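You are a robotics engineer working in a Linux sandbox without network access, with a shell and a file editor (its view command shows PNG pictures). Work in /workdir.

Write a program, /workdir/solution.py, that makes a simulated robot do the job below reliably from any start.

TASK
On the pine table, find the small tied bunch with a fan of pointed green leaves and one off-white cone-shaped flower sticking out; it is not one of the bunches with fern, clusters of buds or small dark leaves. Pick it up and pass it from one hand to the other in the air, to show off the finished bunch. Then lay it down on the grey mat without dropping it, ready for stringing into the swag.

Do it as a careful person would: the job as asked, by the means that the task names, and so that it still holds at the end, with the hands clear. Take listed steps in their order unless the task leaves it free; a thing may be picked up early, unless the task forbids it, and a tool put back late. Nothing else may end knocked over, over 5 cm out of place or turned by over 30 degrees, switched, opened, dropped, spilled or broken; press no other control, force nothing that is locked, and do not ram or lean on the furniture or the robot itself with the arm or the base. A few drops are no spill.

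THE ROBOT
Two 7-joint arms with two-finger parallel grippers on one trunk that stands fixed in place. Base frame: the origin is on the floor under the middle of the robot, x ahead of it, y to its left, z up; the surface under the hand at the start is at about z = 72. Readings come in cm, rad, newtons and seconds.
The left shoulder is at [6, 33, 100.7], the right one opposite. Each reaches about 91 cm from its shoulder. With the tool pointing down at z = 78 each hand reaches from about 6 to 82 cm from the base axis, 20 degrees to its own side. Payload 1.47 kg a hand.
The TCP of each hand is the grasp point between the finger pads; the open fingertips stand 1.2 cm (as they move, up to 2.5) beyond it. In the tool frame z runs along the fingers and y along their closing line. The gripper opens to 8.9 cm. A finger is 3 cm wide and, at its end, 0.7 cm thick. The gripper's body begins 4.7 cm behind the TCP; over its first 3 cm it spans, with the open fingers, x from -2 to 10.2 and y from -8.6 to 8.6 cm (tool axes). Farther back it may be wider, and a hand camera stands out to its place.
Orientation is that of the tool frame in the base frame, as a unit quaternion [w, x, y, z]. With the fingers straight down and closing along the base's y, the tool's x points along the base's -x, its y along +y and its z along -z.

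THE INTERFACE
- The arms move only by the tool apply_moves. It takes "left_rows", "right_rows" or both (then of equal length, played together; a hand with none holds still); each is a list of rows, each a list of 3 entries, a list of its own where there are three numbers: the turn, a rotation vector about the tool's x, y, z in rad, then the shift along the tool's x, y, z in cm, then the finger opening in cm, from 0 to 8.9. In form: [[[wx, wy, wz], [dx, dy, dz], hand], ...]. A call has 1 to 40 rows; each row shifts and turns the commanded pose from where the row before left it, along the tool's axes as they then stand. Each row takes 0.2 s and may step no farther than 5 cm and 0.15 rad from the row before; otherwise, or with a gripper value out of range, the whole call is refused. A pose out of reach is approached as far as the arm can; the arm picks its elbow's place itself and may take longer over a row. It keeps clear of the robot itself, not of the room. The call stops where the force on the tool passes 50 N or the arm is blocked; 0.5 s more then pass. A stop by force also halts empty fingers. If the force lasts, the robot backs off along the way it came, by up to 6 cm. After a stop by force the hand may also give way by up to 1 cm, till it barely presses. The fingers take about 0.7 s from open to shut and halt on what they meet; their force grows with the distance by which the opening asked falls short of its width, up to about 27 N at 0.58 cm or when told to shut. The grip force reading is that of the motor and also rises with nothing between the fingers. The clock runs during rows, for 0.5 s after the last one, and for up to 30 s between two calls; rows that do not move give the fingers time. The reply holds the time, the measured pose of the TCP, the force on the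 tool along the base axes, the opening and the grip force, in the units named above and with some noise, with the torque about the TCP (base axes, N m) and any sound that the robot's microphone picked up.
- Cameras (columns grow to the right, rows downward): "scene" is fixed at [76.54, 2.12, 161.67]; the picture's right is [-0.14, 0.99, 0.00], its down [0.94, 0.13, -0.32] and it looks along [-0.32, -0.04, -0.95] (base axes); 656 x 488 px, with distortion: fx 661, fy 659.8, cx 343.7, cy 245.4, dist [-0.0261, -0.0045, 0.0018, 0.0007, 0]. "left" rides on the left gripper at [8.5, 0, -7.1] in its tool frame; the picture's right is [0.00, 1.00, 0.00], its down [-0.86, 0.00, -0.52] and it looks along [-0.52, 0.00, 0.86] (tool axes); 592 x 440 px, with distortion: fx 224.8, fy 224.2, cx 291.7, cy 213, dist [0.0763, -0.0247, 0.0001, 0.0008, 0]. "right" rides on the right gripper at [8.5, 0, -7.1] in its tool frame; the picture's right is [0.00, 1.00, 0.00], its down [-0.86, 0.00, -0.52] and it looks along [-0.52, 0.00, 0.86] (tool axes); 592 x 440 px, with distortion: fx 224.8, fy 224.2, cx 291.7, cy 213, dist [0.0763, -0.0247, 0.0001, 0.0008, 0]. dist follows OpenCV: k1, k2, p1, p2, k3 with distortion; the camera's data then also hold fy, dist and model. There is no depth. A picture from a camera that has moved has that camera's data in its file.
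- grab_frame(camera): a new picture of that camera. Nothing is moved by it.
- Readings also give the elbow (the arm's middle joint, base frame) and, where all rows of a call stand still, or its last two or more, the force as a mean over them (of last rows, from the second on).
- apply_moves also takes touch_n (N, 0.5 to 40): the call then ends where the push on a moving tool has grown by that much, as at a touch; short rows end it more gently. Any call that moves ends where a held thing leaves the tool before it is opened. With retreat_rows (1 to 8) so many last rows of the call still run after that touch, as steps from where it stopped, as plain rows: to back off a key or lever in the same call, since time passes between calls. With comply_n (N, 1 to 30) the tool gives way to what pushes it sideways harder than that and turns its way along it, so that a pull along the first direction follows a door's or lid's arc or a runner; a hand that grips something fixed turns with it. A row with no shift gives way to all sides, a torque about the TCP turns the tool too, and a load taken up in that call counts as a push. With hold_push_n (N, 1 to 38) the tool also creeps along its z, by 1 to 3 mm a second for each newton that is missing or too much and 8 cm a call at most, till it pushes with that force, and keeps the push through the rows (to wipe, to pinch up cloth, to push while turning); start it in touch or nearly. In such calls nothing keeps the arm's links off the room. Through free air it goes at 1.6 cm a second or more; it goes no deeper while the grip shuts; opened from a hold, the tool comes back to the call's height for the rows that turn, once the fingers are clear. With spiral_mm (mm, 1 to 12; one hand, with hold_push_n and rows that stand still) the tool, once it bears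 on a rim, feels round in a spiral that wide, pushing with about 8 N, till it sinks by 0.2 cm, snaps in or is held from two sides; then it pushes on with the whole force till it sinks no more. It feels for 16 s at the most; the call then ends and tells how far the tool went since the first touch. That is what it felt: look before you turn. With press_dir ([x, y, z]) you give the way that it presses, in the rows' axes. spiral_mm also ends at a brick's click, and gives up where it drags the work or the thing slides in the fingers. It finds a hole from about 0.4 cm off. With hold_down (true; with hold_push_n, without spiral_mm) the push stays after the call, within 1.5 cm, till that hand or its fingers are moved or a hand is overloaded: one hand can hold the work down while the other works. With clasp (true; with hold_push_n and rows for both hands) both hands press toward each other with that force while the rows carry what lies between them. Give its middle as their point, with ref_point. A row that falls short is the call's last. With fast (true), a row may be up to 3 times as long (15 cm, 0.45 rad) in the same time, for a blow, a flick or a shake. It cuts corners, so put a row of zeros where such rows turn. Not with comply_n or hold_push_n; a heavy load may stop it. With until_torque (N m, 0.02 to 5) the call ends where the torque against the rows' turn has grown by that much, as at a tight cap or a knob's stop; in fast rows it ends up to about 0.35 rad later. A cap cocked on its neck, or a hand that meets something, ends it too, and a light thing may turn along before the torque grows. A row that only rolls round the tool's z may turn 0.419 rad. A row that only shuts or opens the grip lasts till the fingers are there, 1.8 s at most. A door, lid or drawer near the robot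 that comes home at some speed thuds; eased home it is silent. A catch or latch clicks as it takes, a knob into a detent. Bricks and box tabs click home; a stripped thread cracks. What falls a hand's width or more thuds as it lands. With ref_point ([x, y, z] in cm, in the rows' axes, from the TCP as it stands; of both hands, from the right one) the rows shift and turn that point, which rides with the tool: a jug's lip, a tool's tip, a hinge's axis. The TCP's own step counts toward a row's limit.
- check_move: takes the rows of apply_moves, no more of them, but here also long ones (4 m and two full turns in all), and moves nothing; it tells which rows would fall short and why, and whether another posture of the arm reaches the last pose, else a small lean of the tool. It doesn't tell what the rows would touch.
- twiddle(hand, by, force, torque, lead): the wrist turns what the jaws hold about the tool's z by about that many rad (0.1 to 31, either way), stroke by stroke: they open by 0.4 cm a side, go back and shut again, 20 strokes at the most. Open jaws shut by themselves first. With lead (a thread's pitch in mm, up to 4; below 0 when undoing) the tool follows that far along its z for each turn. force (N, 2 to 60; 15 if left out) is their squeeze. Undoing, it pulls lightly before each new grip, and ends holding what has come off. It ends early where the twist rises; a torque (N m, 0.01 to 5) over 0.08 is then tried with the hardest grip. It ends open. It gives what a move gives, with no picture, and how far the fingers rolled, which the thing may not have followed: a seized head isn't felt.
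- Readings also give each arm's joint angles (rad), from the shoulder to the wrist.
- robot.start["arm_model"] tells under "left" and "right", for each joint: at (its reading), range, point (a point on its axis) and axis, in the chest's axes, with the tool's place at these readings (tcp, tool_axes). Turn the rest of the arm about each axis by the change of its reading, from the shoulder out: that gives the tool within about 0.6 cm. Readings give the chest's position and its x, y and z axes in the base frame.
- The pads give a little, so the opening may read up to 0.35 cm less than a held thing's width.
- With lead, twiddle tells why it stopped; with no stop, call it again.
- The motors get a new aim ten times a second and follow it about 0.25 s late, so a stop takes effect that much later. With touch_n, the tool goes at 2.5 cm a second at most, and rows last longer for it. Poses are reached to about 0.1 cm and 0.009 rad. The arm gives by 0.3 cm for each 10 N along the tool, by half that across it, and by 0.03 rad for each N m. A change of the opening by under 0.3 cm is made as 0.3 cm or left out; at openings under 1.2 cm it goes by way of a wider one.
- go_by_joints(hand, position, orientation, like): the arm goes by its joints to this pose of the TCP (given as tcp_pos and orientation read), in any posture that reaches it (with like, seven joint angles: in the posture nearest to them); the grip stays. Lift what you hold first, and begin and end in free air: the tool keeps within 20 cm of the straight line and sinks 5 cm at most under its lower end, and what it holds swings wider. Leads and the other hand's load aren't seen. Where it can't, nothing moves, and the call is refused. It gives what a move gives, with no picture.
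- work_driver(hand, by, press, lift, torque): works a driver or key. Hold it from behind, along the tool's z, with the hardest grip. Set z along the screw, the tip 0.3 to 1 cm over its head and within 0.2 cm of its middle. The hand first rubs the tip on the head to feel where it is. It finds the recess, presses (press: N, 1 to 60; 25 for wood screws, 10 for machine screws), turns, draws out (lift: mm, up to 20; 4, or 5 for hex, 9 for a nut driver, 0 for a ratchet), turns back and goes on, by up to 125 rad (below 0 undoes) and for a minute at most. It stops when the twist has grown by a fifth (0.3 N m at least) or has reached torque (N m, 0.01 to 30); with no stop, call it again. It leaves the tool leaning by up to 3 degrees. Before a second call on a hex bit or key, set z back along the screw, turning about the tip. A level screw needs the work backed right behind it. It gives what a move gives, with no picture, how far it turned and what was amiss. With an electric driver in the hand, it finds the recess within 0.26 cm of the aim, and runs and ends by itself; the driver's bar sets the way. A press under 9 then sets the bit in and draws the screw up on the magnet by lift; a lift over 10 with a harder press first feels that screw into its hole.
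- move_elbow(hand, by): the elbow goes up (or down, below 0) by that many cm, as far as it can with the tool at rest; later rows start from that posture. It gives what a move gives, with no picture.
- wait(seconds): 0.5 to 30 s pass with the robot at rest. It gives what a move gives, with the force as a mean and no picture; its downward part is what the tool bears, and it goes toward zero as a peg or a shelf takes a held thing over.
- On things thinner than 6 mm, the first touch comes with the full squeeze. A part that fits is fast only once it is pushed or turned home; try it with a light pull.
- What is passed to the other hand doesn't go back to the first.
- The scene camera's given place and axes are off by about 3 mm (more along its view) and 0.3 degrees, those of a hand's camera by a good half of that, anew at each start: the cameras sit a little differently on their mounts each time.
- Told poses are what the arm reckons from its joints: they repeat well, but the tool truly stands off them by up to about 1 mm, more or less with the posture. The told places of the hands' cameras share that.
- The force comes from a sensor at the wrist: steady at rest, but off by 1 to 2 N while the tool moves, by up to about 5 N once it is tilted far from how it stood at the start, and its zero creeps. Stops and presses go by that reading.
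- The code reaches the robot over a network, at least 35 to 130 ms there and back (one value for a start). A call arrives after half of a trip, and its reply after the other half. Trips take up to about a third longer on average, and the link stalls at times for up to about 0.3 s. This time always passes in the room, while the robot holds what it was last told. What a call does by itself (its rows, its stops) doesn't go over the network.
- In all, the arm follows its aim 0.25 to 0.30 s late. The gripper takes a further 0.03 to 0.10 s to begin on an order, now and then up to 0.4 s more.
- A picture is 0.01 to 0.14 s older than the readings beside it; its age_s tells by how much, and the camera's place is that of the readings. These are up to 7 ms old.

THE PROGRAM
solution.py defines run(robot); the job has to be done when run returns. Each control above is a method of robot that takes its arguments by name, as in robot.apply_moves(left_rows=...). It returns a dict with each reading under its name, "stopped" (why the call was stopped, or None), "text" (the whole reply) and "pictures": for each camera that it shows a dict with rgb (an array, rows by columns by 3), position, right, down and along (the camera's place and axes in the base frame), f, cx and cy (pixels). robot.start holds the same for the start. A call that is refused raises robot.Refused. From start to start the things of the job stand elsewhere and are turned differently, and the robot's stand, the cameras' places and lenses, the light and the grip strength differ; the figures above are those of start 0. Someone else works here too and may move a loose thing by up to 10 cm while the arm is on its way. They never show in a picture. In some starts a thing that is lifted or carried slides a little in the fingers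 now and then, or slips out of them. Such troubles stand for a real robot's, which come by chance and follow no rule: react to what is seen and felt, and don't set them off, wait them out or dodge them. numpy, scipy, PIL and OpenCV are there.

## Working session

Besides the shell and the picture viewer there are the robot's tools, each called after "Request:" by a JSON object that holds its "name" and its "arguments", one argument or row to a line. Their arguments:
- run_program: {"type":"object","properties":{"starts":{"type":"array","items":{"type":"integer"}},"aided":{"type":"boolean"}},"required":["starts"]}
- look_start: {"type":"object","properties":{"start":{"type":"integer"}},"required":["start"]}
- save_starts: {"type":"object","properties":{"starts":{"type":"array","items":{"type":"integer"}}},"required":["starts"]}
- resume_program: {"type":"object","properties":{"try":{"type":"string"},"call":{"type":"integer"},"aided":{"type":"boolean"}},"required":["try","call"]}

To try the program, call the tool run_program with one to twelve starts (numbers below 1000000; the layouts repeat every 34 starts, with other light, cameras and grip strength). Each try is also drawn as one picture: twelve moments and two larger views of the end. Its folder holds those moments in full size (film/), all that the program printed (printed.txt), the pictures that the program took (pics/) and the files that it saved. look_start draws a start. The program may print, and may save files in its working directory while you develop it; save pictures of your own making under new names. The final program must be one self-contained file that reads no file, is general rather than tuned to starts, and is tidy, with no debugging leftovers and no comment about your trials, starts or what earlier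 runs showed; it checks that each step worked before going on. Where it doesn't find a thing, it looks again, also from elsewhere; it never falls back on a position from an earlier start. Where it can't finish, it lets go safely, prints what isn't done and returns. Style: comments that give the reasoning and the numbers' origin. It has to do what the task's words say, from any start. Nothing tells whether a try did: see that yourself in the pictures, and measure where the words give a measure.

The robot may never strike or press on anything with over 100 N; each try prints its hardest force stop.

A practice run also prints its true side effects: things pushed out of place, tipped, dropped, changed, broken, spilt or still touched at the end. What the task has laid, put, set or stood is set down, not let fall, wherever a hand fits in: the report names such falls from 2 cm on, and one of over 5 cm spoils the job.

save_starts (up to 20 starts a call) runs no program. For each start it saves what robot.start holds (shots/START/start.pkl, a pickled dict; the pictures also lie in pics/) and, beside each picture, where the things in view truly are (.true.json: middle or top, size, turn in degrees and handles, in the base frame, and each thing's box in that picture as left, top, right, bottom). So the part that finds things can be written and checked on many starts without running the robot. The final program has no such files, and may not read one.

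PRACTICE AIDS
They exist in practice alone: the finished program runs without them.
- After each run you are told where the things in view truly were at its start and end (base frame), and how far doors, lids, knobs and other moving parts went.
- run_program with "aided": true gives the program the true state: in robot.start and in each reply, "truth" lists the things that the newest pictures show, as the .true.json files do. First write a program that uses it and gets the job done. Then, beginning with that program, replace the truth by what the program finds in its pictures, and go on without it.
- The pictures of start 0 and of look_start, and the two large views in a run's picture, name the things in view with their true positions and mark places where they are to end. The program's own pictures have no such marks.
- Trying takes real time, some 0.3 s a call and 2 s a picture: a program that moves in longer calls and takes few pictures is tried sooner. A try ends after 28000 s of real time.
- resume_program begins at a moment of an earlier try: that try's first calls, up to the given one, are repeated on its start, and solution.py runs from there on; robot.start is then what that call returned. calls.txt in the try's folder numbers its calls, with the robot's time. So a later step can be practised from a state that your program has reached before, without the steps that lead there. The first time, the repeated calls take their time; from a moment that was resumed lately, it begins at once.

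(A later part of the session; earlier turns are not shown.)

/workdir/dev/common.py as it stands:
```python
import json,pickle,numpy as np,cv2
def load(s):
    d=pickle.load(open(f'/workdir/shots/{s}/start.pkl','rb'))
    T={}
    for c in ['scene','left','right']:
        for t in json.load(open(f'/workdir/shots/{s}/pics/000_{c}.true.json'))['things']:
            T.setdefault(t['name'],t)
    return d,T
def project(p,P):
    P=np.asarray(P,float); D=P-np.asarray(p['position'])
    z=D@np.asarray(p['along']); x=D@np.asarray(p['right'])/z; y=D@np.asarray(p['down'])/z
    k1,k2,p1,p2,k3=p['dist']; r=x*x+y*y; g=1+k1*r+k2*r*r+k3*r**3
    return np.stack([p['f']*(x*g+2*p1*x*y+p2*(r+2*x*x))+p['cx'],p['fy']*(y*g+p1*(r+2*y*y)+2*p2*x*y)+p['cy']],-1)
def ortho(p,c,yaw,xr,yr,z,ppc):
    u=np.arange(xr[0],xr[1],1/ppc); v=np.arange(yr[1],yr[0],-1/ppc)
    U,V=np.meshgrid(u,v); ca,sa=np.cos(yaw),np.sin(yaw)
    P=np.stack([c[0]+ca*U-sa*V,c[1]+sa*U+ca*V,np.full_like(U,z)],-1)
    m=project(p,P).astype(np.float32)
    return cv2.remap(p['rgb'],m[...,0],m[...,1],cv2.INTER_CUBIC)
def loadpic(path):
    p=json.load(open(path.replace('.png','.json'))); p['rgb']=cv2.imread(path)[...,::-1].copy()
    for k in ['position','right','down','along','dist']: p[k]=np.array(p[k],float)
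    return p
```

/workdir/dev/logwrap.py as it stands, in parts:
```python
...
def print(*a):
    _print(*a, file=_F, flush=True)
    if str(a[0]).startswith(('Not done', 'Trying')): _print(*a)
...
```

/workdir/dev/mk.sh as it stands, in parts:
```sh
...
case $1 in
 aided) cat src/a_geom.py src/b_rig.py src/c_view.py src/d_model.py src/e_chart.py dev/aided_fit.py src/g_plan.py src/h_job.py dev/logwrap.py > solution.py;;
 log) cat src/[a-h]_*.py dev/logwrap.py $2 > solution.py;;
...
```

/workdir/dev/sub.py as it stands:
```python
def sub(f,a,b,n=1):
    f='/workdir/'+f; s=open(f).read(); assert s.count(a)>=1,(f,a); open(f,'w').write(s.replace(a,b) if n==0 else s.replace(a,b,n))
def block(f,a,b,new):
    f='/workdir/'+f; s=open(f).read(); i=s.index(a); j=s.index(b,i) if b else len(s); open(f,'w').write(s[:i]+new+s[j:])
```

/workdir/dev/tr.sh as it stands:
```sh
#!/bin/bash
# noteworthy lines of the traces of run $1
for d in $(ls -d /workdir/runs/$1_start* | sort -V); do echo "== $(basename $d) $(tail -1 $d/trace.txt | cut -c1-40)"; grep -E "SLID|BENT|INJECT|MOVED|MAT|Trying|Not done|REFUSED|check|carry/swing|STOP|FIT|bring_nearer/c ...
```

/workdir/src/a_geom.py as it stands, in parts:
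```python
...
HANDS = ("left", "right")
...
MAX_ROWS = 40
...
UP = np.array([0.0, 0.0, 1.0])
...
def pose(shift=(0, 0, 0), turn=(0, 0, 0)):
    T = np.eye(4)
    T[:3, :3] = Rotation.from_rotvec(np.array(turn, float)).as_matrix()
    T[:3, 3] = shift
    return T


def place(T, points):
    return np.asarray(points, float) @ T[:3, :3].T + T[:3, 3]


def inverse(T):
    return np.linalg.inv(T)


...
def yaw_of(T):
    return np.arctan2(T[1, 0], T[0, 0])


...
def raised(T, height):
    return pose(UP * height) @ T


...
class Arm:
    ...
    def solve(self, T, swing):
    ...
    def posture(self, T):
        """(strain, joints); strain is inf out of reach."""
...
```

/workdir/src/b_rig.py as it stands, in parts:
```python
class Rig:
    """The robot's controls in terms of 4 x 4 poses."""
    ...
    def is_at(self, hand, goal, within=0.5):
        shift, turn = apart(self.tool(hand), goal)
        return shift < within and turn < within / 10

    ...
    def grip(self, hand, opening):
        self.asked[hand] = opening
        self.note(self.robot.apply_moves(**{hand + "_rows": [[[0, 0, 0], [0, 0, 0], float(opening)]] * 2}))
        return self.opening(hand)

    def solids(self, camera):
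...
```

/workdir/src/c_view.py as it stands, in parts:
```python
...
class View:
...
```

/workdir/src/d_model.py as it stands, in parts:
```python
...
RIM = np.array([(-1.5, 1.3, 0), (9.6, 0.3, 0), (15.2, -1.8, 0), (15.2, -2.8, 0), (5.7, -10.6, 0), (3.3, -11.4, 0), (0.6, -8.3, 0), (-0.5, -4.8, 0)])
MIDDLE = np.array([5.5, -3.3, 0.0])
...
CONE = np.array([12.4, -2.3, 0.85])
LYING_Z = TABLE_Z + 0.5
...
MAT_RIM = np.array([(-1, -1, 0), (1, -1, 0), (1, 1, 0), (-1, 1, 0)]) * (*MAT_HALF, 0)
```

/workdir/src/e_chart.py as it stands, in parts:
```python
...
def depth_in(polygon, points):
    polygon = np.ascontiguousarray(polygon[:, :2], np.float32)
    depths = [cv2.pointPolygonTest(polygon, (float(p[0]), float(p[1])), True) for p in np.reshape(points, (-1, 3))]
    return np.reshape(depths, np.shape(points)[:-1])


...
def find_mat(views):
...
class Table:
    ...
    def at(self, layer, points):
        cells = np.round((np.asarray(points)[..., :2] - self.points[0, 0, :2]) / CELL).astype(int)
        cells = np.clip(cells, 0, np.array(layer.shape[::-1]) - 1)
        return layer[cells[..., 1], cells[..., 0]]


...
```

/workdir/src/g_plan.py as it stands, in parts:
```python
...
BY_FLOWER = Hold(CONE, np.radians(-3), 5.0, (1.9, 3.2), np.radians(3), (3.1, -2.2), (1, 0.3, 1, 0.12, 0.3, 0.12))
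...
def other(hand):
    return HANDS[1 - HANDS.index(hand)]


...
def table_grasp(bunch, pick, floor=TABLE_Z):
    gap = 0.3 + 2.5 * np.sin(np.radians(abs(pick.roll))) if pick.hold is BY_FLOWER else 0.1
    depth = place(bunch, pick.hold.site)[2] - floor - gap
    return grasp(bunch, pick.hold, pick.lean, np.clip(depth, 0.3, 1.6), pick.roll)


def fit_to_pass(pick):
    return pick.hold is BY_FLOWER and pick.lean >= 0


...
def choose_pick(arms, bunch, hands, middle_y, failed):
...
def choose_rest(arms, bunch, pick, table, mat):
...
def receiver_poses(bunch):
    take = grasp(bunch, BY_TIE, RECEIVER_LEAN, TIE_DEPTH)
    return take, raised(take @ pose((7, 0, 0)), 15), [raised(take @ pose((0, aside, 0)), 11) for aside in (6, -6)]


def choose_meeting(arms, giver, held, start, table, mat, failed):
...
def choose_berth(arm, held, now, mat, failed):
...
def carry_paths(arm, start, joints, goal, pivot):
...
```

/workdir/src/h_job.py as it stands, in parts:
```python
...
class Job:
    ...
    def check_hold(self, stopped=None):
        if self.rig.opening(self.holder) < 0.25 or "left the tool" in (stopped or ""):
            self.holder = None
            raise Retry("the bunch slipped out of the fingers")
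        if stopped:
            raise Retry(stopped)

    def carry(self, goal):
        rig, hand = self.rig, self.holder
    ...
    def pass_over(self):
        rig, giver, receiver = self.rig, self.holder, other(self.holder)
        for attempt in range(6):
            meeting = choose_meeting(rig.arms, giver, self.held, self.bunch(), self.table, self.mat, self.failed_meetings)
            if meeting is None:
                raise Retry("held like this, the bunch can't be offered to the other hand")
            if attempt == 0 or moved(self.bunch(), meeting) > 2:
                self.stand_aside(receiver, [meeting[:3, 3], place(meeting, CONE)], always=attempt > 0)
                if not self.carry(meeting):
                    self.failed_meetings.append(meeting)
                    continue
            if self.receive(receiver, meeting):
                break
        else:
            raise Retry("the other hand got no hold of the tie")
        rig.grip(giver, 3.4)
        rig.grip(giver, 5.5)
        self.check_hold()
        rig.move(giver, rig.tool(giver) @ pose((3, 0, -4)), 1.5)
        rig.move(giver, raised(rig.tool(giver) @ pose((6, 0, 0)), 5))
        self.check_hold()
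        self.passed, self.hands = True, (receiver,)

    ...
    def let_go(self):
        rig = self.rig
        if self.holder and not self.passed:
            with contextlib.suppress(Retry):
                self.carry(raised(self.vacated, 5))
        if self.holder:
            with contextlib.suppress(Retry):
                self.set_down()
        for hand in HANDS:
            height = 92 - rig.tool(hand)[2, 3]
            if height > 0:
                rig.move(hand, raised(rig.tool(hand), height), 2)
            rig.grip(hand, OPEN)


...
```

Request:
{"name": "run_program", "arguments": {
  "starts": [0,1,2,4,6,13],
  "aided": true
}}

```text
start 0: the program ran to its end; ended at 36 s after 18 calls; force stops 0; side effects: bunch hop was dropped, not set down; picture: runs/014_start0/film.png
truly, at the start (base frame, cm): white hop bunch middle [69.0, -19.9, 72.5], turned 157.0 degrees; silicone glue mat middle [54.5, 19.1, 72.6], turned 135.0 degrees; white hop spray of the white hop bunch middle [61.5, -14.6, 73.2], turned to -1.1 degrees (shut 0.0, open 30.0); short piece of twine middle [51.2, -7.3, 72.1]; willow leaf spray of the white hop bunch middle [67.5, -14.1, 73.0], turned to 0.1 degrees (shut 0.0, open 30.0); main spray of the white hop bunch middle [68.2, -14.3, 72.4], turned to 0.4 degrees (shut 0.0, open 30.0); short fern sprig middle [67.2, -3.5, 72.2], turned 135.0 degrees; dark eucalyptus bunch middle [66.8, 25.0, 73.4], turned 135.0 degrees; dark eucalyptus spray of the dark eucalyptus bunch middle [70.1, 28.1, 73.6], turned to -2.0 degrees (shut 0.0, open 30.0); twine offcut middle [78.1, -6.7, 72.1]; wire nippers middle [84.0, -29.1, 72.5], turned 108.0 degrees; main spray of the dark eucalyptus bunch middle [72.3,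 30.5, 72.9], turned to -0.0 degrees (shut 0.0, open 30.0)
truly, at the end (base frame, cm): white hop bunch middle [55.1, -9.5, 72.5], turned 57.0 degrees; silicone glue mat middle [54.5, 19.1, 72.6], turned 135.0 degrees; willow leaf spray of the white hop bunch middle [61.0, -9.1, 73.0], turned to 0.1 degrees (shut 0.0, open 30.0); main spray of the white hop bunch middle [60.6, -9.7, 72.4], turned to 0.3 degrees (shut 0.0, open 30.0); white hop spray of the white hop bunch middle [61.5, -3.1, 73.2], turned to -1.1 degrees (shut 0.0, open 30.0); short piece of twine middle [51.2, -7.3, 72.1]; short fern sprig middle [67.2, -3.5, 72.2], turned 135.0 degrees; twine offcut middle [78.1, -6.7, 72.1]; wire nippers middle [84.0, -29.1, 72.5], turned 108.0 degrees; nippers handle middle [86.9, -29.1, 72.6], turned to -0.0 degrees (shut 0.0, open 10.0); snowberry bunch middle [93.8, -9.3, 73.0], turned 135.0 degrees; bead fern bunch middle [78.2, 16.3, 72.6], turned 135.0 degrees; second white bud spray of the snowberry bunch middle [97.0, -7.1, 74.3], turned to -3.8 degrees (shut 0.0, open 30.0); dark eucalyptus spray of the dark eucalyptus bunch middle [70.1, 28.1, 73.6], turned to -2.0 degrees (shut 0.0, open 30.0); dark eucalyptus bunch middle [66.8, 25.0, 73.4], turned 135.0 degrees; white bud spray of the snowberry bunch middle [97.5, -9.7, 73.9], turned to 0.5 degrees (shut 0.0, open 30.0)
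truly, parts that move: white hop spray of the white hop bunch turns from 0 (shut) to 30 (open) degrees: -1.1 at the start, -1.1 to 1.7 on the way, -1.1 at the end; willow leaf spray of the white hop bunch turns from 0 (shut) to 30 (open) degrees: 0.1 at the start, -2 to 0.1 on the way, 0.1 at the end; main spray of the white hop bunch turns from 0 (shut) to 30 (open) degrees: 0.4 at the start, -1 to 0.4 on the way, 0.3 at the end; dark eucalyptus spray of the dark eucalyptus bunch turns from 0 (shut) to 30 (open) degrees: -2 at the start, -2 to -2 on the way, -2 at the end; main spray of the dark eucalyptus bunch turns from 0 (shut) to 30 (open) degrees: -0 at the start, -0 to -0 on the way, -0 at the end; nippers handle turns from 0 (shut) to 10 (open) degrees: -0 at the start, -0 to -0 on the way, -0 at the end; second white bud spray of the snowberry bunch turns from 0 (shut) to 30 (open) degrees: -3.8 at the start, -3.8 to -3.8 on the way, -3.8 at the end; white bud spray of the snowberry bunch turns from 0 (shut) to 30 (open) degrees: 0.5 at the start, 0.5 to 0.5 on the way, 0.5 at the end
Not done: row 1 steps farther than a row can; nothing moved

start 1: the program ran to its end; ended at 107 s after 72 calls; force stops 0; side effects: bunch hop was dropped, not set down; picture: runs/014_start1/film.png
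truly, at the start (base frame, cm): white hop bunch middle [46.9, -3.3, 72.5], turned 123.0 degrees; silicone glue mat middle [61.6, 19.1, 72.6], turned 135.0 degrees; short piece of twine middle [58.3, -7.3, 72.1]; willow leaf spray of the white hop bunch middle [48.9, 2.3, 73.0], turned to 0.1 degrees (shut 0.0, open 30.0); main spray of the white hop bunch middle [49.4, 1.7, 72.4], turned to 0.4 degrees (shut 0.0, open 30.0); white hop spray of the white hop bunch middle [43.6, 5.1, 73.2], turned to -1.1 degrees (shut 0.0, open 30.0); dark eucalyptus bunch middle [73.9, 25.0, 73.4], turned 135.0 degrees; dark eucalyptus spray of the dark eucalyptus bunch middle [77.2, 28.1, 73.6], turned to -2.0 degrees (shut 0.0, open 30.0); main spray of the dark eucalyptus bunch middle [79.3, 30.5, 72.9], turned to -0.0 degrees (shut 0.0, open 30.0); short fern sprig middle [74.3, -3.5, 72.2], turned 135.0 degrees; bead fern bunch middle [85.2, 16.3, 72.6], turned 135.0 degrees; white bud spray of the bead fern bunch middle [88.5, 21.0, 73.9], turned to -4.5 degrees (shut 0.0, open 30.0)
truly, at the end (base frame, cm): white hop bunch middle [61.8, 23.3, 73.4], turned -83.0 degrees; silicone glue mat middle [61.6, 19.1, 72.6], turned 135.0 degrees; main spray of the white hop bunch middle [57.4, 19.9, 73.0], turned to 0.4 degrees (shut 0.0, open 30.0); willow leaf spray of the white hop bunch middle [57.5, 19.2, 73.6], turned to 0.0 degrees (shut 0.0, open 30.0)
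truly, parts that move: willow leaf spray of the white hop bunch turns from 0 (shut) to 30 (open) degrees: 0.1 at the start, -2.3 to 0.2 on the way, 0 at the end; main spray of the white hop bunch turns from 0 (shut) to 30 (open) degrees: 0.4 at the start, -1.3 to 0.5 on the way, 0.4 at the end; white hop spray of the white hop bunch turns from 0 (shut) to 30 (open) degrees: -1.1 at the start, -2.5 to 2 on the way, -1 at the end; dark eucalyptus spray of the dark eucalyptus bunch turns from 0 (shut) to 30 (open) degrees: -2 at the start, -2 to -2 on the way, -2 at the end; main spray of the dark eucalyptus bunch turns from 0 (shut) to 30 (open) degrees: -0 at the start, -0 to -0 on the way, -0 at the end; white bud spray of the bead fern bunch turns from 0 (shut) to 30 (open) degrees: -4.5 at the start, -4.5 to -4.5 on the way, -4.5 at the end; bead fern spray of the bead fern bunch turns from 0 (shut) to 30 (open) degrees: -3.1 at the start, -3.1 to -3.1 on the way, -3.1 at the end; main spray of the bead fern bunch turns from 0 (shut) to 30 (open) degrees: 1.1 at the start, 1.1 to 1.1 on the way, 1.1 at the end
Trying again: the bunch slipped out of the fingers

start 2: the program ran to its end; ended at 113 s after 76 calls; force stops 0; side effects: none; picture: runs/014_start2/film.png
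truly, at the start (base frame, cm): white hop bunch middle [63.3, -22.3, 72.5], turned -174.0 degrees; silicone glue mat middle [58.0, 15.6, 72.6], turned 135.0 degrees; white hop spray of the white hop bunch middle [54.3, -21.2, 73.1], turned to -1.4 degrees (shut 0.0, open 30.0); willow leaf spray of the white hop bunch middle [59.3, -17.9, 73.1], turned to 0.4 degrees (shut 0.0, open 30.0); main spray of the white hop bunch middle [60.0, -17.7, 72.5], turned to 0.6 degrees (shut 0.0, open 30.0); short piece of twine middle [54.7, -10.8, 72.1]; dark eucalyptus bunch middle [70.3, 21.4, 73.4], turned 135.0 degrees; dark eucalyptus spray of the dark eucalyptus bunch middle [73.7, 24.5, 73.6], turned to -2.0 degrees (shut 0.0, open 30.0); main spray of the dark eucalyptus bunch middle [75.8, 27.0, 72.9], turned to -0.0 degrees (shut 0.0, open 30.0); short fern sprig middle [70.7, -7.1, 72.2], turned 135.0 degrees; bead fern bunch middle [81.7, 12.7, 72.6], turned 135.0 degrees; white bud spray of the bead fern bunch middle [85.0, 17.5, 73.9], turned to -4.5 degrees (shut 0.0, open 30.0); bead fern spray of the bead fern bunch middle [87.4, 15.9, 73.1], turned to -3.1 degrees (shut 0.0, open 30.0); twine offcut middle [81.6, -10.2, 72.1]
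truly, at the end (base frame, cm): white hop bunch middle [58.1, 18.4, 73.3], turned -84.0 degrees; silicone glue mat middle [58.0, 15.6, 72.6], turned 135.0 degrees; main spray of the white hop bunch middle [53.6, 15.1, 73.0], turned to 0.7 degrees (shut 0.0, open 30.0); willow leaf spray of the white hop bunch middle [53.7, 14.4, 73.5], turned to -0.0 degrees (shut 0.0, open 30.0)
truly, parts that move: white hop spray of the white hop bunch turns from 0 (shut) to 30 (open) degrees: -1.4 at the start, -2.6 to 2 on the way, -0.6 at the end; willow leaf spray of the white hop bunch turns from 0 (shut) to 30 (open) degrees: 0.4 at the start, -2.3 to 1.5 on the way, -0 at the end; main spray of the white hop bunch turns from 0 (shut) to 30 (open) degrees: 0.6 at the start, -1.3 to 1.9 on the way, 0.7 at the end; dark eucalyptus spray of the dark eucalyptus bunch turns from 0 (shut) to 30 (open) degrees: -2 at the start, -2 to -2 on the way, -2 at the end; main spray of the dark eucalyptus bunch turns from 0 (shut) to 30 (open) degrees: -0 at the start, -0 to -0 on the way, -0 at the end; white bud spray of the bead fern bunch turns from 0 (shut) to 30 (open) degrees: -4.5 at the start, -4.5 to -4.5 on the way, -4.5 at the end; bead fern spray of the bead fern bunch turns from 0 (shut) to 30 (open) degrees: -3.1 at the start, -3.1 to -3.1 on the way, -3.1 at the end; nippers handle turns from 0 (shut) to 10 (open) degrees: -0 at the start, -0 to -0 on the way, -0 at the end
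Trying again: the bunch slipped out of the fingers

start 4: the program ran to its end; ended at 86 s after 61 calls; force stops 0; side effects: none; picture: runs/014_start4/film.png
truly, at the start (base frame, cm): white hop bunch middle [70.6, -24.6, 72.5], turned -93.0 degrees; silicone glue mat middle [58.0, 22.6, 72.6], turned 135.0 degrees; short piece of twine middle [54.7, -3.7, 72.1]; dark eucalyptus bunch middle [70.3, 28.5, 73.4], turned 135.0 degrees; willow leaf spray of the white hop bunch middle [65.6, -27.9, 72.9], turned to -0.6 degrees (shut 0.0, open 30.0); dark eucalyptus spray of the dark eucalyptus bunch middle [73.7, 31.6, 73.6], turned to -2.0 degrees (shut 0.0, open 30.0); main spray of the white hop bunch middle [65.6, -27.1, 72.5], turned to 1.4 degrees (shut 0.0, open 30.0); short fern sprig middle [70.7, 0.0, 72.2], turned 135.0 degrees; white hop spray of the white hop bunch middle [68.1, -33.3, 73.0], turned to -1.0 degrees (shut 0.0, open 30.0); main spray of the dark eucalyptus bunch middle [75.8, 34.0, 72.9], turned to -0.0 degrees (shut 0.0, open 30.0); bead fern bunch middle [81.7, 19.8, 72.6], turned 135.0 degrees; white bud spray of the bead fern bunch middle [85.0, 24.6, 73.9], turned to -4.5 degrees (shut 0.0, open 30.0); bead fern spray of the bead fern bunch middle [87.4, 23.0, 73.1], turned to -3.1 degrees (shut 0.0, open 30.0); twine offcut middle [81.6, -3.1, 72.1]; main spray of the bead fern bunch middle [89.5, 24.1, 72.6], turned to 1.1 degrees (shut 0.0, open 30.0)
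truly, at the end (base frame, cm): white hop bunch middle [58.3, 26.4, 73.4], turned -84.0 degrees; silicone glue mat middle [58.1, 22.5, 72.6], turned 135.0 degrees; willow leaf spray of the white hop bunch middle [54.0, 22.4, 73.6], turned to -0.0 degrees (shut 0.0, open 30.0); main spray of the white hop bunch middle [53.8, 23.1, 73.0], turned to 0.4 degrees (shut 0.0, open 30.0); white hop spray of the white hop bunch middle [57.3, 17.4, 73.7], turned to -1.0 degrees (shut 0.0, open 30.0); dark eucalyptus bunch middle [70.4, 28.3, 73.4], turned 136.0 degrees; dark eucalyptus spray of the dark eucalyptus bunch middle [73.7, 31.5, 73.6], turned to -2.0 degrees (shut 0.0, open 30.0)
truly, parts that move: willow leaf spray of the white hop bunch turns from 0 (shut) to 30 (open) degrees: -0.6 at the start, -2.4 to -0 on the way, -0 at the end; dark eucalyptus spray of the dark eucalyptus bunch turns from 0 (shut) to 30 (open) degrees: -2 at the start, -2 to -2 on the way, -2 at the end; main spray of the white hop bunch turns from 0 (shut) to 30 (open) degrees: 1.4 at the start, -1.4 to 1.4 on the way, 0.4 at the end; white hop spray of the white hop bunch turns from 0 (shut) to 30 (open) degrees: -1 at the start, -2.5 to 2.1 on the way, -1 at the end; main spray of the dark eucalyptus bunch turns from 0 (shut) to 30 (open) degrees: -0 at the start, -0.1 to -0 on the way, -0 at the end; white bud spray of the bead fern bunch turns from 0 (shut) to 30 (open) degrees: -4.5 at the start, -4.5 to -4.5 on the way, -4.5 at the end; bead fern spray of the bead fern bunch turns from 0 (shut) to 30 (open) degrees: -3.1 at the start, -3.1 to -3.1 on the way, -3.1 at the end; main spray of the bead fern bunch turns from 0 (shut) to 30 (open) degrees: 1.1 at the start, 1.1 to 1.1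 on the way, 1.1 at the end

start 6: the program ran to its end; ended at 99 s after 77 calls; force stops 0; side effects: none; picture: runs/014_start6/film.png
truly, at the start (base frame, cm): white hop bunch middle [50.5, -6.4, 72.5], turned -83.0 degrees; silicone glue mat middle [61.6, 12.0, 72.6], turned 135.0 degrees; white hop spray of the white hop bunch middle [49.7, -15.5, 73.1], turned to -0.9 degrees (shut 0.0, open 30.0); short piece of twine middle [58.3, -14.3, 72.1]; willow leaf spray of the white hop bunch middle [46.2, -10.5, 72.9], turned to -0.5 degrees (shut 0.0, open 30.0); main spray of the white hop bunch middle [46.1, -9.8, 72.4], turned to 1.2 degrees (shut 0.0, open 30.0); short fern sprig middle [74.3, -10.6, 72.2], turned 135.0 degrees; dark eucalyptus bunch middle [73.9, 17.9, 73.4], turned 135.0 degrees; dark eucalyptus spray of the dark eucalyptus bunch middle [77.2, 21.0, 73.6], turned to -2.0 degrees (shut 0.0, open 30.0); main spray of the dark eucalyptus bunch middle [79.3, 23.4, 72.9], turned to -0.0 degrees (shut 0.0, open 30.0); twine offcut middle [85.1, -13.7, 72.1]
truly, at the end (base frame, cm): white hop bunch middle [62.1, 15.8, 73.4], turned -85.0 degrees; silicone glue mat middle [61.7, 11.9, 72.6], turned 135.0 degrees
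truly, parts that move: white hop spray of the white hop bunch turns from 0 (shut) to 30 (open) degrees: -0.9 at the start, -2.6 to 3.9 on the way, -1 at the end; willow leaf spray of the white hop bunch turns from 0 (shut) to 30 (open) degrees: -0.5 at the start, -2.3 to -0.1 on the way, -0.1 at the end; main spray of the white hop bunch turns from 0 (shut) to 30 (open) degrees: 1.2 at the start, -1.3 to 1.2 on the way, 0.4 at the end; dark eucalyptus spray of the dark eucalyptus bunch turns from 0 (shut) to 30 (open) degrees: -2 at the start, -2 to -2 on the way, -2 at the end; main spray of the dark eucalyptus bunch turns from 0 (shut) to 30 (open) degrees: -0 at the start, -0.1 to -0 on the way, -0 at the end; white bud spray of the bead fern bunch turns from 0 (shut) to 30 (open) degrees: -4.5 at the start, -4.5 to -4.5 on the way, -4.5 at the end; bead fern spray of the bead fern bunch turns from 0 (shut) to 30 (open) degrees: -3.1 at the start, -3.1 to -3.1 on the way, -3.1 at the end; main spray of the bead fern bunch turns from 0 (shut) to 30 (open) degrees: 1.1 at the start, 1.1 to 1.1 on the way, 1.1 at the end

start 13: the program ran to its end; ended at 80 s after 58 calls; force stops 0; side effects: none; picture: runs/014_start13/film.png
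truly, at the start (base frame, cm): white hop bunch middle [71.2, -18.9, 72.5], turned 160.0 degrees; silicone glue mat middle [54.5, 26.2, 72.6], turned 135.0 degrees; white hop spray of the white hop bunch middle [63.6, -14.0, 73.2], turned to -1.1 degrees (shut 0.0, open 30.0); willow leaf spray of the white hop bunch middle [69.5, -13.2, 73.0], turned to 0.1 degrees (shut 0.0, open 30.0); main spray of the white hop bunch middle [70.2, -13.4, 72.4], turned to 0.4 degrees (shut 0.0, open 30.0); wire nippers middle [84.0, -22.1, 72.5], turned 108.0 degrees; short piece of twine middle [51.2, -0.2, 72.1]; dark eucalyptus bunch middle [66.8, 32.0, 73.4], turned 135.0 degrees; short fern sprig middle [67.2, 3.5, 72.2], turned 135.0 degrees; nippers handle middle [86.9, -22.0, 72.6], turned to -0.0 degrees (shut 0.0, open 10.0); dark eucalyptus spray of the dark eucalyptus bunch middle [70.1, 35.2, 73.6], turned to -2.0 degrees (shut 0.0, open 30.0); twine offcut middle [78.1, 0.4, 72.1]; main spray of the dark eucalyptus bunch middle [72.3, 37.6, 72.9], turned to -0.0 degrees (shut 0.0, open 30.0); bead fern bunch middle [78.2, 23.3, 72.6], turned 135.0 degrees; white bud spray of the bead fern bunch middle [81.5, 28.1, 73.9], turned to -4.5 degrees (shut 0.0, open 30.0); leaf rosette of the leaf rosette bunch middle [99.5, -17.6, 74.9], turned to -1.0 degrees (shut 0.0, open 30.0)
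truly, at the end (base frame, cm): white hop bunch middle [54.6, 30.3, 73.4], turned -84.0 degrees; silicone glue mat middle [54.6, 26.1, 72.6], turned 135.0 degrees; willow leaf spray of the white hop bunch middle [50.2, 26.3, 73.6], turned to -0.0 degrees (shut 0.0, open 30.0); main spray of the white hop bunch middle [50.1, 27.1, 73.0], turned to 0.4 degrees (shut 0.0, open 30.0); white hop spray of the white hop bunch middle [53.5, 21.3, 73.7], turned to -1.0 degrees (shut 0.0, open 30.0); dark eucalyptus bunch middle [66.9, 32.0, 73.4], turned 135.0 degrees; dark eucalyptus spray of the dark eucalyptus bunch middle [70.2, 35.1, 73.6], turned to -2.0 degrees (shut 0.0, open 30.0); main spray of the dark eucalyptus bunch middle [72.3, 37.6, 72.9], turned to -0.0 degrees (shut 0.0, open 30.0)
truly, parts that move: white hop spray of the white hop bunch turns from 0 (shut) to 30 (open) degrees: -1.1 at the start, -2.6 to 2.7 on the way, -1 at the end; willow leaf spray of the white hop bunch turns from 0 (shut) to 30 (open) degrees: 0.1 at the start, -2.3 to 0.1 on the way, -0 at the end; main spray of the white hop bunch turns from 0 (shut) to 30 (open) degrees: 0.4 at the start, -1.3 to 0.4 on the way, 0.4 at the end; nippers handle turns from 0 (shut) to 10 (open) degrees: -0 at the start, -0 to -0 on the way, -0 at the end; dark eucalyptus spray of the dark eucalyptus bunch turns from 0 (shut) to 30 (open) degrees: -2 at the start, -2 to -2 on the way, -2 at the end; main spray of the dark eucalyptus bunch turns from 0 (shut) to 30 (open) degrees: -0 at the start, -0.1 to -0 on the way, -0 at the end; white bud spray of the bead fern bunch turns from 0 (shut) to 30 (open) degrees: -4.5 at the start, -4.5 to -4.5 on the way, -4.5 at the end; leaf rosette of the leaf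 rosette bunch turns from 0 (shut) to 30 (open) degrees: -1 at the start, -1 to -1 on the way, -1 at the end
```

```bash
cd /workdir && dev/tr.sh 014 | cut -c1-175; sed -n 12,26p runs/014_start0/trace.txt | cut -c1-200;  grep -A22 INJECT runs/014_start4/trace.txt | cut -c1-130 | tail -16; grep -B1 -A30 "lay_down/stand" runs/014_start6/trace.txt | cut -c1-130 | head -20
```

```text
== 014_start0 Not done: row 1 steps farther than a row
INJECT drop_carry
 12  27.1 r _po/pass_over/carry                [64.32 -1.84 86.58] op 8.87/0.00 SLID d[  1.9    0.82 -11.2 ] rpy[-0. -2.  1.]
   REFUSED apply_moves row 1 steps farther than a row can; nothing moved
 14  31.6 r let_go/carry                       [ 58.09 -12.45  80.85] op 8.87/0.00 SLID d[15.12 -5.08  5.62] rpy[  -2.   -0. -101.]
Not done: row 1 steps farther than a row can; nothing moved
== 014_start1 Done: the bunch was passed from hand to 
     fit_held n=3 q=[0.68] tie [-0.2  -0.01  0.02] cone [-0.42 -0.43  1.25] rot [ 2. -6. -2.] FIT off
INJECT drop_after
 34  62.5 l lay_down/carry                     [62.05 23.77 85.51] op 0.00/5.52 SLID d[ -0.13   0.97 -11.07] rpy[ 2. -6. -1.]
Trying again: the bunch slipped out of the fingers
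     fit_held n=3 q=[0.71] tie [ 0.83  0.4  -0.14] cone [ 0.64 -0.06  0.84] rot [ 0. -4. -2.] FIT off
     fit_held n=3 q=[0.74] tie [ 0.91  0.39 -0.43] cone [ 0.61 -0.15  1.15] rot [-2. -7. -3.] FIT off
== 014_start2 Done: the bunch was passed from hand to 
INJECT drop_pass
 30  55.9 l lay_down/stand_aside/travel/swing  [57.85  6.39 84.54] op 0.00/5.52 SLID d[  0.74   0.7  -10.6 ] rpy[2. 2. 1.]
Trying again: the bunch slipped out of the fingers
     fit_held n=3 q=[0.73] tie [-1.38  0.35 -0.69] cone [-1.48  0.15 -0.02] rot [-3. -2. -1.] FIT off
== 014_start4 Done: the bunch was passed from hand to 
INJECT pivot
 34  58.5 l _po/pass_over/receive/close_on/grip [62.07 14.69 84.49] op 2.25/2.65 SLID d[-0.    0.   -0.03] rpy[ 0. -1. -2.]
== 014_start6 Done: the bunch was passed from hand to 
INJECT pivot2
     fit_held n=1 q=[0.73] tie [ 1.18 -0.36 -0.02] cone [ 1.26  0.01 -0.47] rot [5. 1. 2.] FIT off
     fit_held n=1 q=[0.73] tie [ 1.1  -0.34 -0.02] cone [ 1.17 -0.01 -0.64] rot [4. 2. 2.] FIT off
     fit_held n=1 q=[0.72] tie [ 1.29 -0.35 -0.02] cone [ 1.36 -0.1  -0.6 ] rot [5. 2. 1.] FIT off
     fit_held n=3 q=[0.59, 0.59, 0.29, 0.58, 0.21] tie [-0.31  0.38  0.27] cone [-0.32  0.77  1.04] rot [ 3. -4.  2.] FIT off
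     fit_held n=3 q=[0.77] tie [-0.2   0.38  0.08] cone [-0.27  0.55  1.05] rot [ 3. -5.  1.] FIT off
== 014_start13 Done: the bunch was passed from hand to 
INJECT moved
     fit_lying n=1 q=[0.01] FIT none
INJECT drop_carry
 12  27.1 r _po/pass_over/carry                [64.32 -1.84 86.58] op 8.87/0.00 SLID d[  1.9    0.82 -11.2 ] rpy[-0. -2.  1.]
   REFUSED apply_moves row 1 steps farther than a row can; nothing moved
 14  31.6 r let_go/carry                       [ 58.09 -12.45  80.85] op 8.87/0.00 SLID d[15.12 -5.08  5.62] rpy[  -2.   -0. -101.]
 15  32.6 l let_go/grip                        [ 42.69  42.9  103.71] op 8.87/0.00
 16  34.7 r let_go/move                        [ 58.04 -12.46  91.99] op 8.87/0.00
 17  36.3 r let_go/grip                        [ 58.05 -12.47  91.99] op 8.87/8.87
Not done: row 1 steps farther than a row can; nothing moved
 14  30.6 l _po/pass_over/receive/grip         [ 38.87  52.01 103.71] op 8.88/2.60
 15  32.5 l _po/pass_over/receive/travel/swing [64.91 20.99 97.97] op 8.88/2.60
 16  34.3 l _po/pass_over/receive/move         [67.81 12.38 95.45] op 8.88/2.60
 18  36.5 l _po/pass_over/receive/move         [56.69 17.06 95.54] op 8.88/2.60
     fit_held n=2 q=[0.87] tie [-0.16  0.23  0.05] cone [-0.17  0.28  0.36] rot [-3. -1.  0.]
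 20  39.4 l _po/pass_over/stand_aside/travel/swing [ 38.98  52.01 103.71] op 8.88/2.60
 22  41.5 r _po/pass_over/carry                [62.13  0.33 86.85] op 8.88/2.60
 23  43.3 l _po/pass_over/receive/grip         [ 38.85  52.   103.69] op 8.88/2.69
 24  45.1 l _po/pass_over/receive/travel/swing [64.77 20.98 97.8 ] op 8.88/2.69
 25  47.0 l _po/pass_over/receive/move         [67.72 12.38 95.38] op 8.88/2.69
 27  49.1 l _po/pass_over/receive/move         [56.49 17.09 95.39] op 8.88/2.60
     fit_held n=2 q=[0.9] tie [-0.05  0.28  0.17] cone [-0.06  0.18  0.08] rot [-0.  0. -0.]
 29  50.8 l _po/pass_over/receive/move         [62.43 15.45 89.4 ] op 8.88/2.65
     fit_held n=1 q=[0.86] tie [0.21 0.19 0.17] cone [ 0.23  0.22 -0.14] rot [2. 1. 0.]
     fit_held n=3 q=[0.88] tie [-0.02  0.26  0.25] cone [-0.01  0.24 -0.04] rot [ 1.  1. -0.]
 31  52.9 l _po/pass_over/receive/move         [62.66 16.34 87.98] op 3.99/2.60
 54  77.5 l _po/move                           [58.56  8.08 84.57] op 2.25/5.44
 55  79.5 r lay_down/stand_aside/travel/swing  [ 42.69 -42.85 103.7 ] op 2.25/5.44
     fit_held n=3 q=[0.59, 0.59, 0.29, 0.58, 0.21] tie [-0.31  0.38  0.27] cone [-0.32  0.77  1.04] rot [ 3. -4.  2.] FIT off
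 60  83.2 l lay_down/carry                     [62.13 17.56 78.66] op 2.25/5.44
     fit_held n=3 q=[0.77] tie [-0.2   0.38  0.08] cone [-0.27  0.55  1.05] rot [ 3. -5.  1.] FIT off
 65  85.5 l lay_down/carry                     [62.07 16.97 79.06] op 2.25/5.44
 66  86.5 l lay_down/set_down/move             [62.03 16.96 76.92] op 2.25/5.44
 67  89.0 l lay_down/set_down/move             [62.12 17.   75.78] op 2.25/5.44 BENT [3.9, -2.3, -1.3] STOP the force on the tool 
 68  89.8 l lay_down/set_down/move             [62.1  16.99 75.99] op 2.25/5.44
 69  91.3 l lay_down/set_down/move             [62.11 16.97 75.76] op 2.25/5.44 BENT [3.9, -2.3, -1.3] STOP the force on the tool 
 70  92.1 l lay_down/set_down/move             [62.11 16.98 75.99] op 2.25/5.44
 71  93.3 l lay_down/set_down/grip             [62.09 17.01 76.  ] op 3.40/5.44
 72  95.3 l lay_down/set_down/move             [62.07 17.01 79.  ] op 3.40/5.44
 73  96.9 l lay_down/set_down/move             [62.07 17.06 88.08] op 8.88/5.44
 74  98.9 l lay_down/stand_aside/travel/swing  [ 42.69  42.81 103.69] op 8.88/5.44
     find_bunch n=3 q=[0.78, 0.65] 
Done: the bunch was passed from hand to hand and lies on the mat.
```

```bash
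cd /workdir && python - <<'E'
exec(open('dev/sub.py').read())
sub('src/b_rig.py',"""            if stopped:
                return stopped
        return None
""","""            if stopped or not self.is_at(hand, path[:i + MAX_ROWS][-1]):
                return stopped
        return None
""")
h='src/h_job.py'
sub(h,"""        rig.grip(giver, 5.5)
        self.check_hold()
""","""        rig.grip(giver, 5.5)
        self.check_hold()
        self.passed, self.hands = True, (receiver,)
""")
sub(h,"""        self.check_hold()
        self.passed, self.hands = True, (receiver,)

""","""        self.check_hold()

""")
sub(h,"""            with contextlib.suppress(Retry):
                self.carry(""","""            with contextlib.suppress(Retry):
                self.check_hold()
                self.carry(""")
E
cat > dev/t8.py <<'E'
import sys,time; sys.path.insert(0,'dev')
for f in ['a_geom','b_rig','c_view','d_model','e_chart','g_plan']: exec(open(f'src/{f}.py').read())
from common import load
np.set_printoptions(precision=1,suppress=True,linewidth=200)
class R: pass
L=[]
for s in range(20):
    d,T=load(s); m=T['silicone glue mat']; b=T['white hop bunch']; M=pose(m['centre'],np.radians(m['yaw'])*UP); B=pose(b['centre'],np.radians(b['yaw'])*UP)
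    L.append((d,M,inverse(M)@B)); 
    if len(sys.argv)<2: print(s,M[:2,3],m['yaw'],'rel',(inverse(M)@B)[:2,3],round(np.degrees(yaw_of(inverse(M)@B))),'dist',round(np.linalg.norm(B[:2,3]-(6,-33))))
if len(sys.argv)>1:
  rng=np.random.default_rng(int(sys.argv[1])); stat=collections.Counter()
  def way(arm,G,goal,held): 
      return next((len(p) for p in carry_paths(arm,G,arm.posture(G)[1] if arm.posture(G)[1] is not None else arm.solve(G,0),goal,place(held,MIDDLE))),None)
  for s,(d,M0,_) in enumerate(L):
    r=R(); r.start=d; rig=Rig(r); vs=[View(d['pictures'][c],rig.solids(c)) for c in ['scene','left','right']]
    M,sc=find_mat(vs); tb=Table(vs,M); A=rig.arms; B0=M0@L[s][2]
    tb.bare|=depth_in(place(B0,RIM),tb.points)>-2
    for k in range(int(sys.argv[2])):
        B=pose((M0@L[rng.integers(20)][2])[:3,3]*(1,1,0)+(*rng.normal(0,2,2),LYING_Z),rng.uniform(-np.pi,np.pi)*UP)
        if tb.at(tb.inside,place(B,MIDDLE))<3 or depth_in(place(M,MAT_RIM),place(B,RIM)).max()>0: continue
        tag='%d tie %s cone %s'%(s,B[:2,3],place(B,CONE)[:2]); p=choose_pick(A,B,HANDS,M[1,3],[])
        if p is None: stat['nopick']+=1; print('NOPICK',tag); continue
        kind='direct'
        if not fit_to_pass(p):
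            kind='premove' if p.hold is BY_FLOWER else 'end'
            if kind=='end': print('END',tag)
            G=table_grasp(B,p); held=inverse(G)@B; B=choose_rest(A,B,p,tb,M)
            if B is None: stat['norest']+=1; print('NOREST',tag); continue
            if not way(A[p.hand],raised(G,4),raised(B@inverse(held),4),held): print('NOWAY rest',tag); stat['noway1']+=1
            p=choose_pick(A,B,[p.hand],0,[])
            if not fit_to_pass(p): print('AGAIN',tag)
        G=table_grasp(B,p); held=inverse(G)@B@pose(turn=(0,0.05,0)); H=choose_meeting(A,p.hand,held,B,tb,M,[])
        if H is None: stat['nomeet']+=1; print('NOMEET',tag,p[2:]); continue
        if not way(A[p.hand],raised(G,4),H@inverse(held),held): print('NOWAY meet',tag,p.hand,p[2:]); stat['noway2']+=1
        take=receiver_poses(H)[0]; h2=inverse(take)@H; Lb=choose_berth(A[other(p.hand)],h2,H,M,[])
        if Lb is None: stat['noberth']+=1; print('NOBERTH',tag); continue
        if not way(A[other(p.hand)],take,raised(Lb,5)@inverse(h2),h2): print('NOWAY berth',tag); stat['noway3']+=1
        stat[kind,p.hand]+=1; stat['lean',p.lean,p.roll]+=1
  print(stat)
E
python dev/t8.py; time python dev/t8.py 0 20
```

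```text
0 [54.5 19.1] 135.0 rel [-37.8  17.3] 22 dist 64
1 [61.6 19.1] 135.0 rel [-5.4 26.2] -12 dist 51
2 [58.  15.6] 135.0 rel [-30.5  23.1] 51 dist 58
3 [54.5 26.2] 135.0 rel [-3.5 24. ] 97 dist 52
4 [58.  22.6] 135.0 rel [-42.3  24.5] 132 dist 65
5 [58.   8.5] 135.0 rel [-31.5  12.7] -158 dist 66
6 [61.6 12. ] 135.0 rel [-5.2 20.9] 142 dist 52
7 [ 52.1 -20. ] 90.0 rel [-28.9  27.6] 25 dist 24
8 [54.5 26.2] 135.0 rel [-40.6   9.8] -85 dist 74
9 [54.5 19.1] 135.0 rel [-28.6  19.4] -111 dist 58
10 [61.6 19.1] 135.0 rel [-33.2  18.5] -93 dist 68
11 [ 52. -20.] 90.0 rel [-27.1  22.3] -118 dist 28
12 [54.5 26.2] 135.0 rel [-4.2 24.2] -132 dist 52
13 [54.5 26.2] 135.0 rel [-43.7  20.1] 25 dist 67
14 [58.  22.6] 135.0 rel [-38.7  22.9] -9 dist 64
15 [58.  22.6] 135.0 rel [-36.9  24.5] -69 dist 62
16 [52. 15.] 90.0 rel [-32.8  15.6] -175 dist 34
17 [68.6 12. ] 135.0 rel [-7.1 23.1] 106 dist 57
18 [65.1 15.6] 135.0 rel [-44.1  12.9] -2 dist 82
19 [68.6 12. ] 135.0 rel [-4.5 23. ] 101 dist 56
NOPICK 1 tie [ 86.2 -14.2] cone [97.8 -9.2]
END 2 tie [ 81.5 -23.1] cone [ 93.9 -25.4]
END 4 tie [ 79.3 -18.1] cone [ 91.4 -14.9]
END 4 tie [ 80.5 -13.7] cone [89.9 -5.2]
NOWAY rest 4 tie [ 80.5 -13.7] cone [89.9 -5.2]
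END 6 tie [ 81.3 -32.8] cone [ 89.  -22.7]
NOPICK 10 tie [ 83.3 -23.8] cone [ 81.4 -11.3]
END 15 tie [ 82.3 -20. ] cone [ 93.6 -14.6]
NOPICK 17 tie [ 88.3 -34.1] cone [100.7 -36.5]
NOPICK 17 tie [ 89.3 -26.1] cone [ 94.5 -37.6]
NOPICK 17 tie [ 86.3 -27.4] cone [ 98.3 -31.2]
NOWAY meet 17 tie [ 70.8 -23.9] cone [ 58.2 -24.9] right (10, 0)
NOWAY meet 17 tie [ 73.4 -21.8] cone [ 60.8 -22.7] right (10, 0)
NOPICK 17 tie [ 91.  -25.6] cone [ 94.3 -37.7]
END 17 tie [ 82.9 -30. ] cone [ 89. -19.]
END 17 tie [ 81.4 -21.9] cone [ 90.2 -12.8]
NOPICK 18 tie [ 84.  -22.5] cone [ 92.5 -31.8]
NOPICK 19 tie [ 87.1 -30.7] cone [ 99.5 -28.3]
NOPICK 19 tie [ 93.  -22.7] cone [ 91.7 -35.2]
NOPICK 19 tie [ 88.8 -25.1] cone [ 91.6 -12.8]
NOWAY meet 19 tie [ 80.7 -26.3] cone [ 68.1 -27. ] right (3, 0)
NOPICK 19 tie [ 87.5 -23.8] cone [ 97.1 -32.1]
NOPICK 19 tie [ 85.1 -25.7] cone [ 90.6 -14.3]
NOPICK 19 tie [ 82.5 -18.7] cone [84.  -6.2]
Counter({('lean', 10, 0): 239, ('direct', 'right'): 219, ('premove', 'right'): 55, ('lean', 3, 0): 16, ('direct', 'left'): 16, 'nopick': 13, ('lean', 3, 10): 11, ('lean', 10, -10): 10, ('lean', 3, -10): 7, ('end', 'right'): 7, ('lean', 10, 10): 6, ('lean', 18, 0): 6, 'noway2': 3, 'noway1': 1, ('lean', 18, -10): 1, ('lean', 18, 10): 1})
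real	1m43.853s
user	1m43.900s
sys	0m0.140s
```

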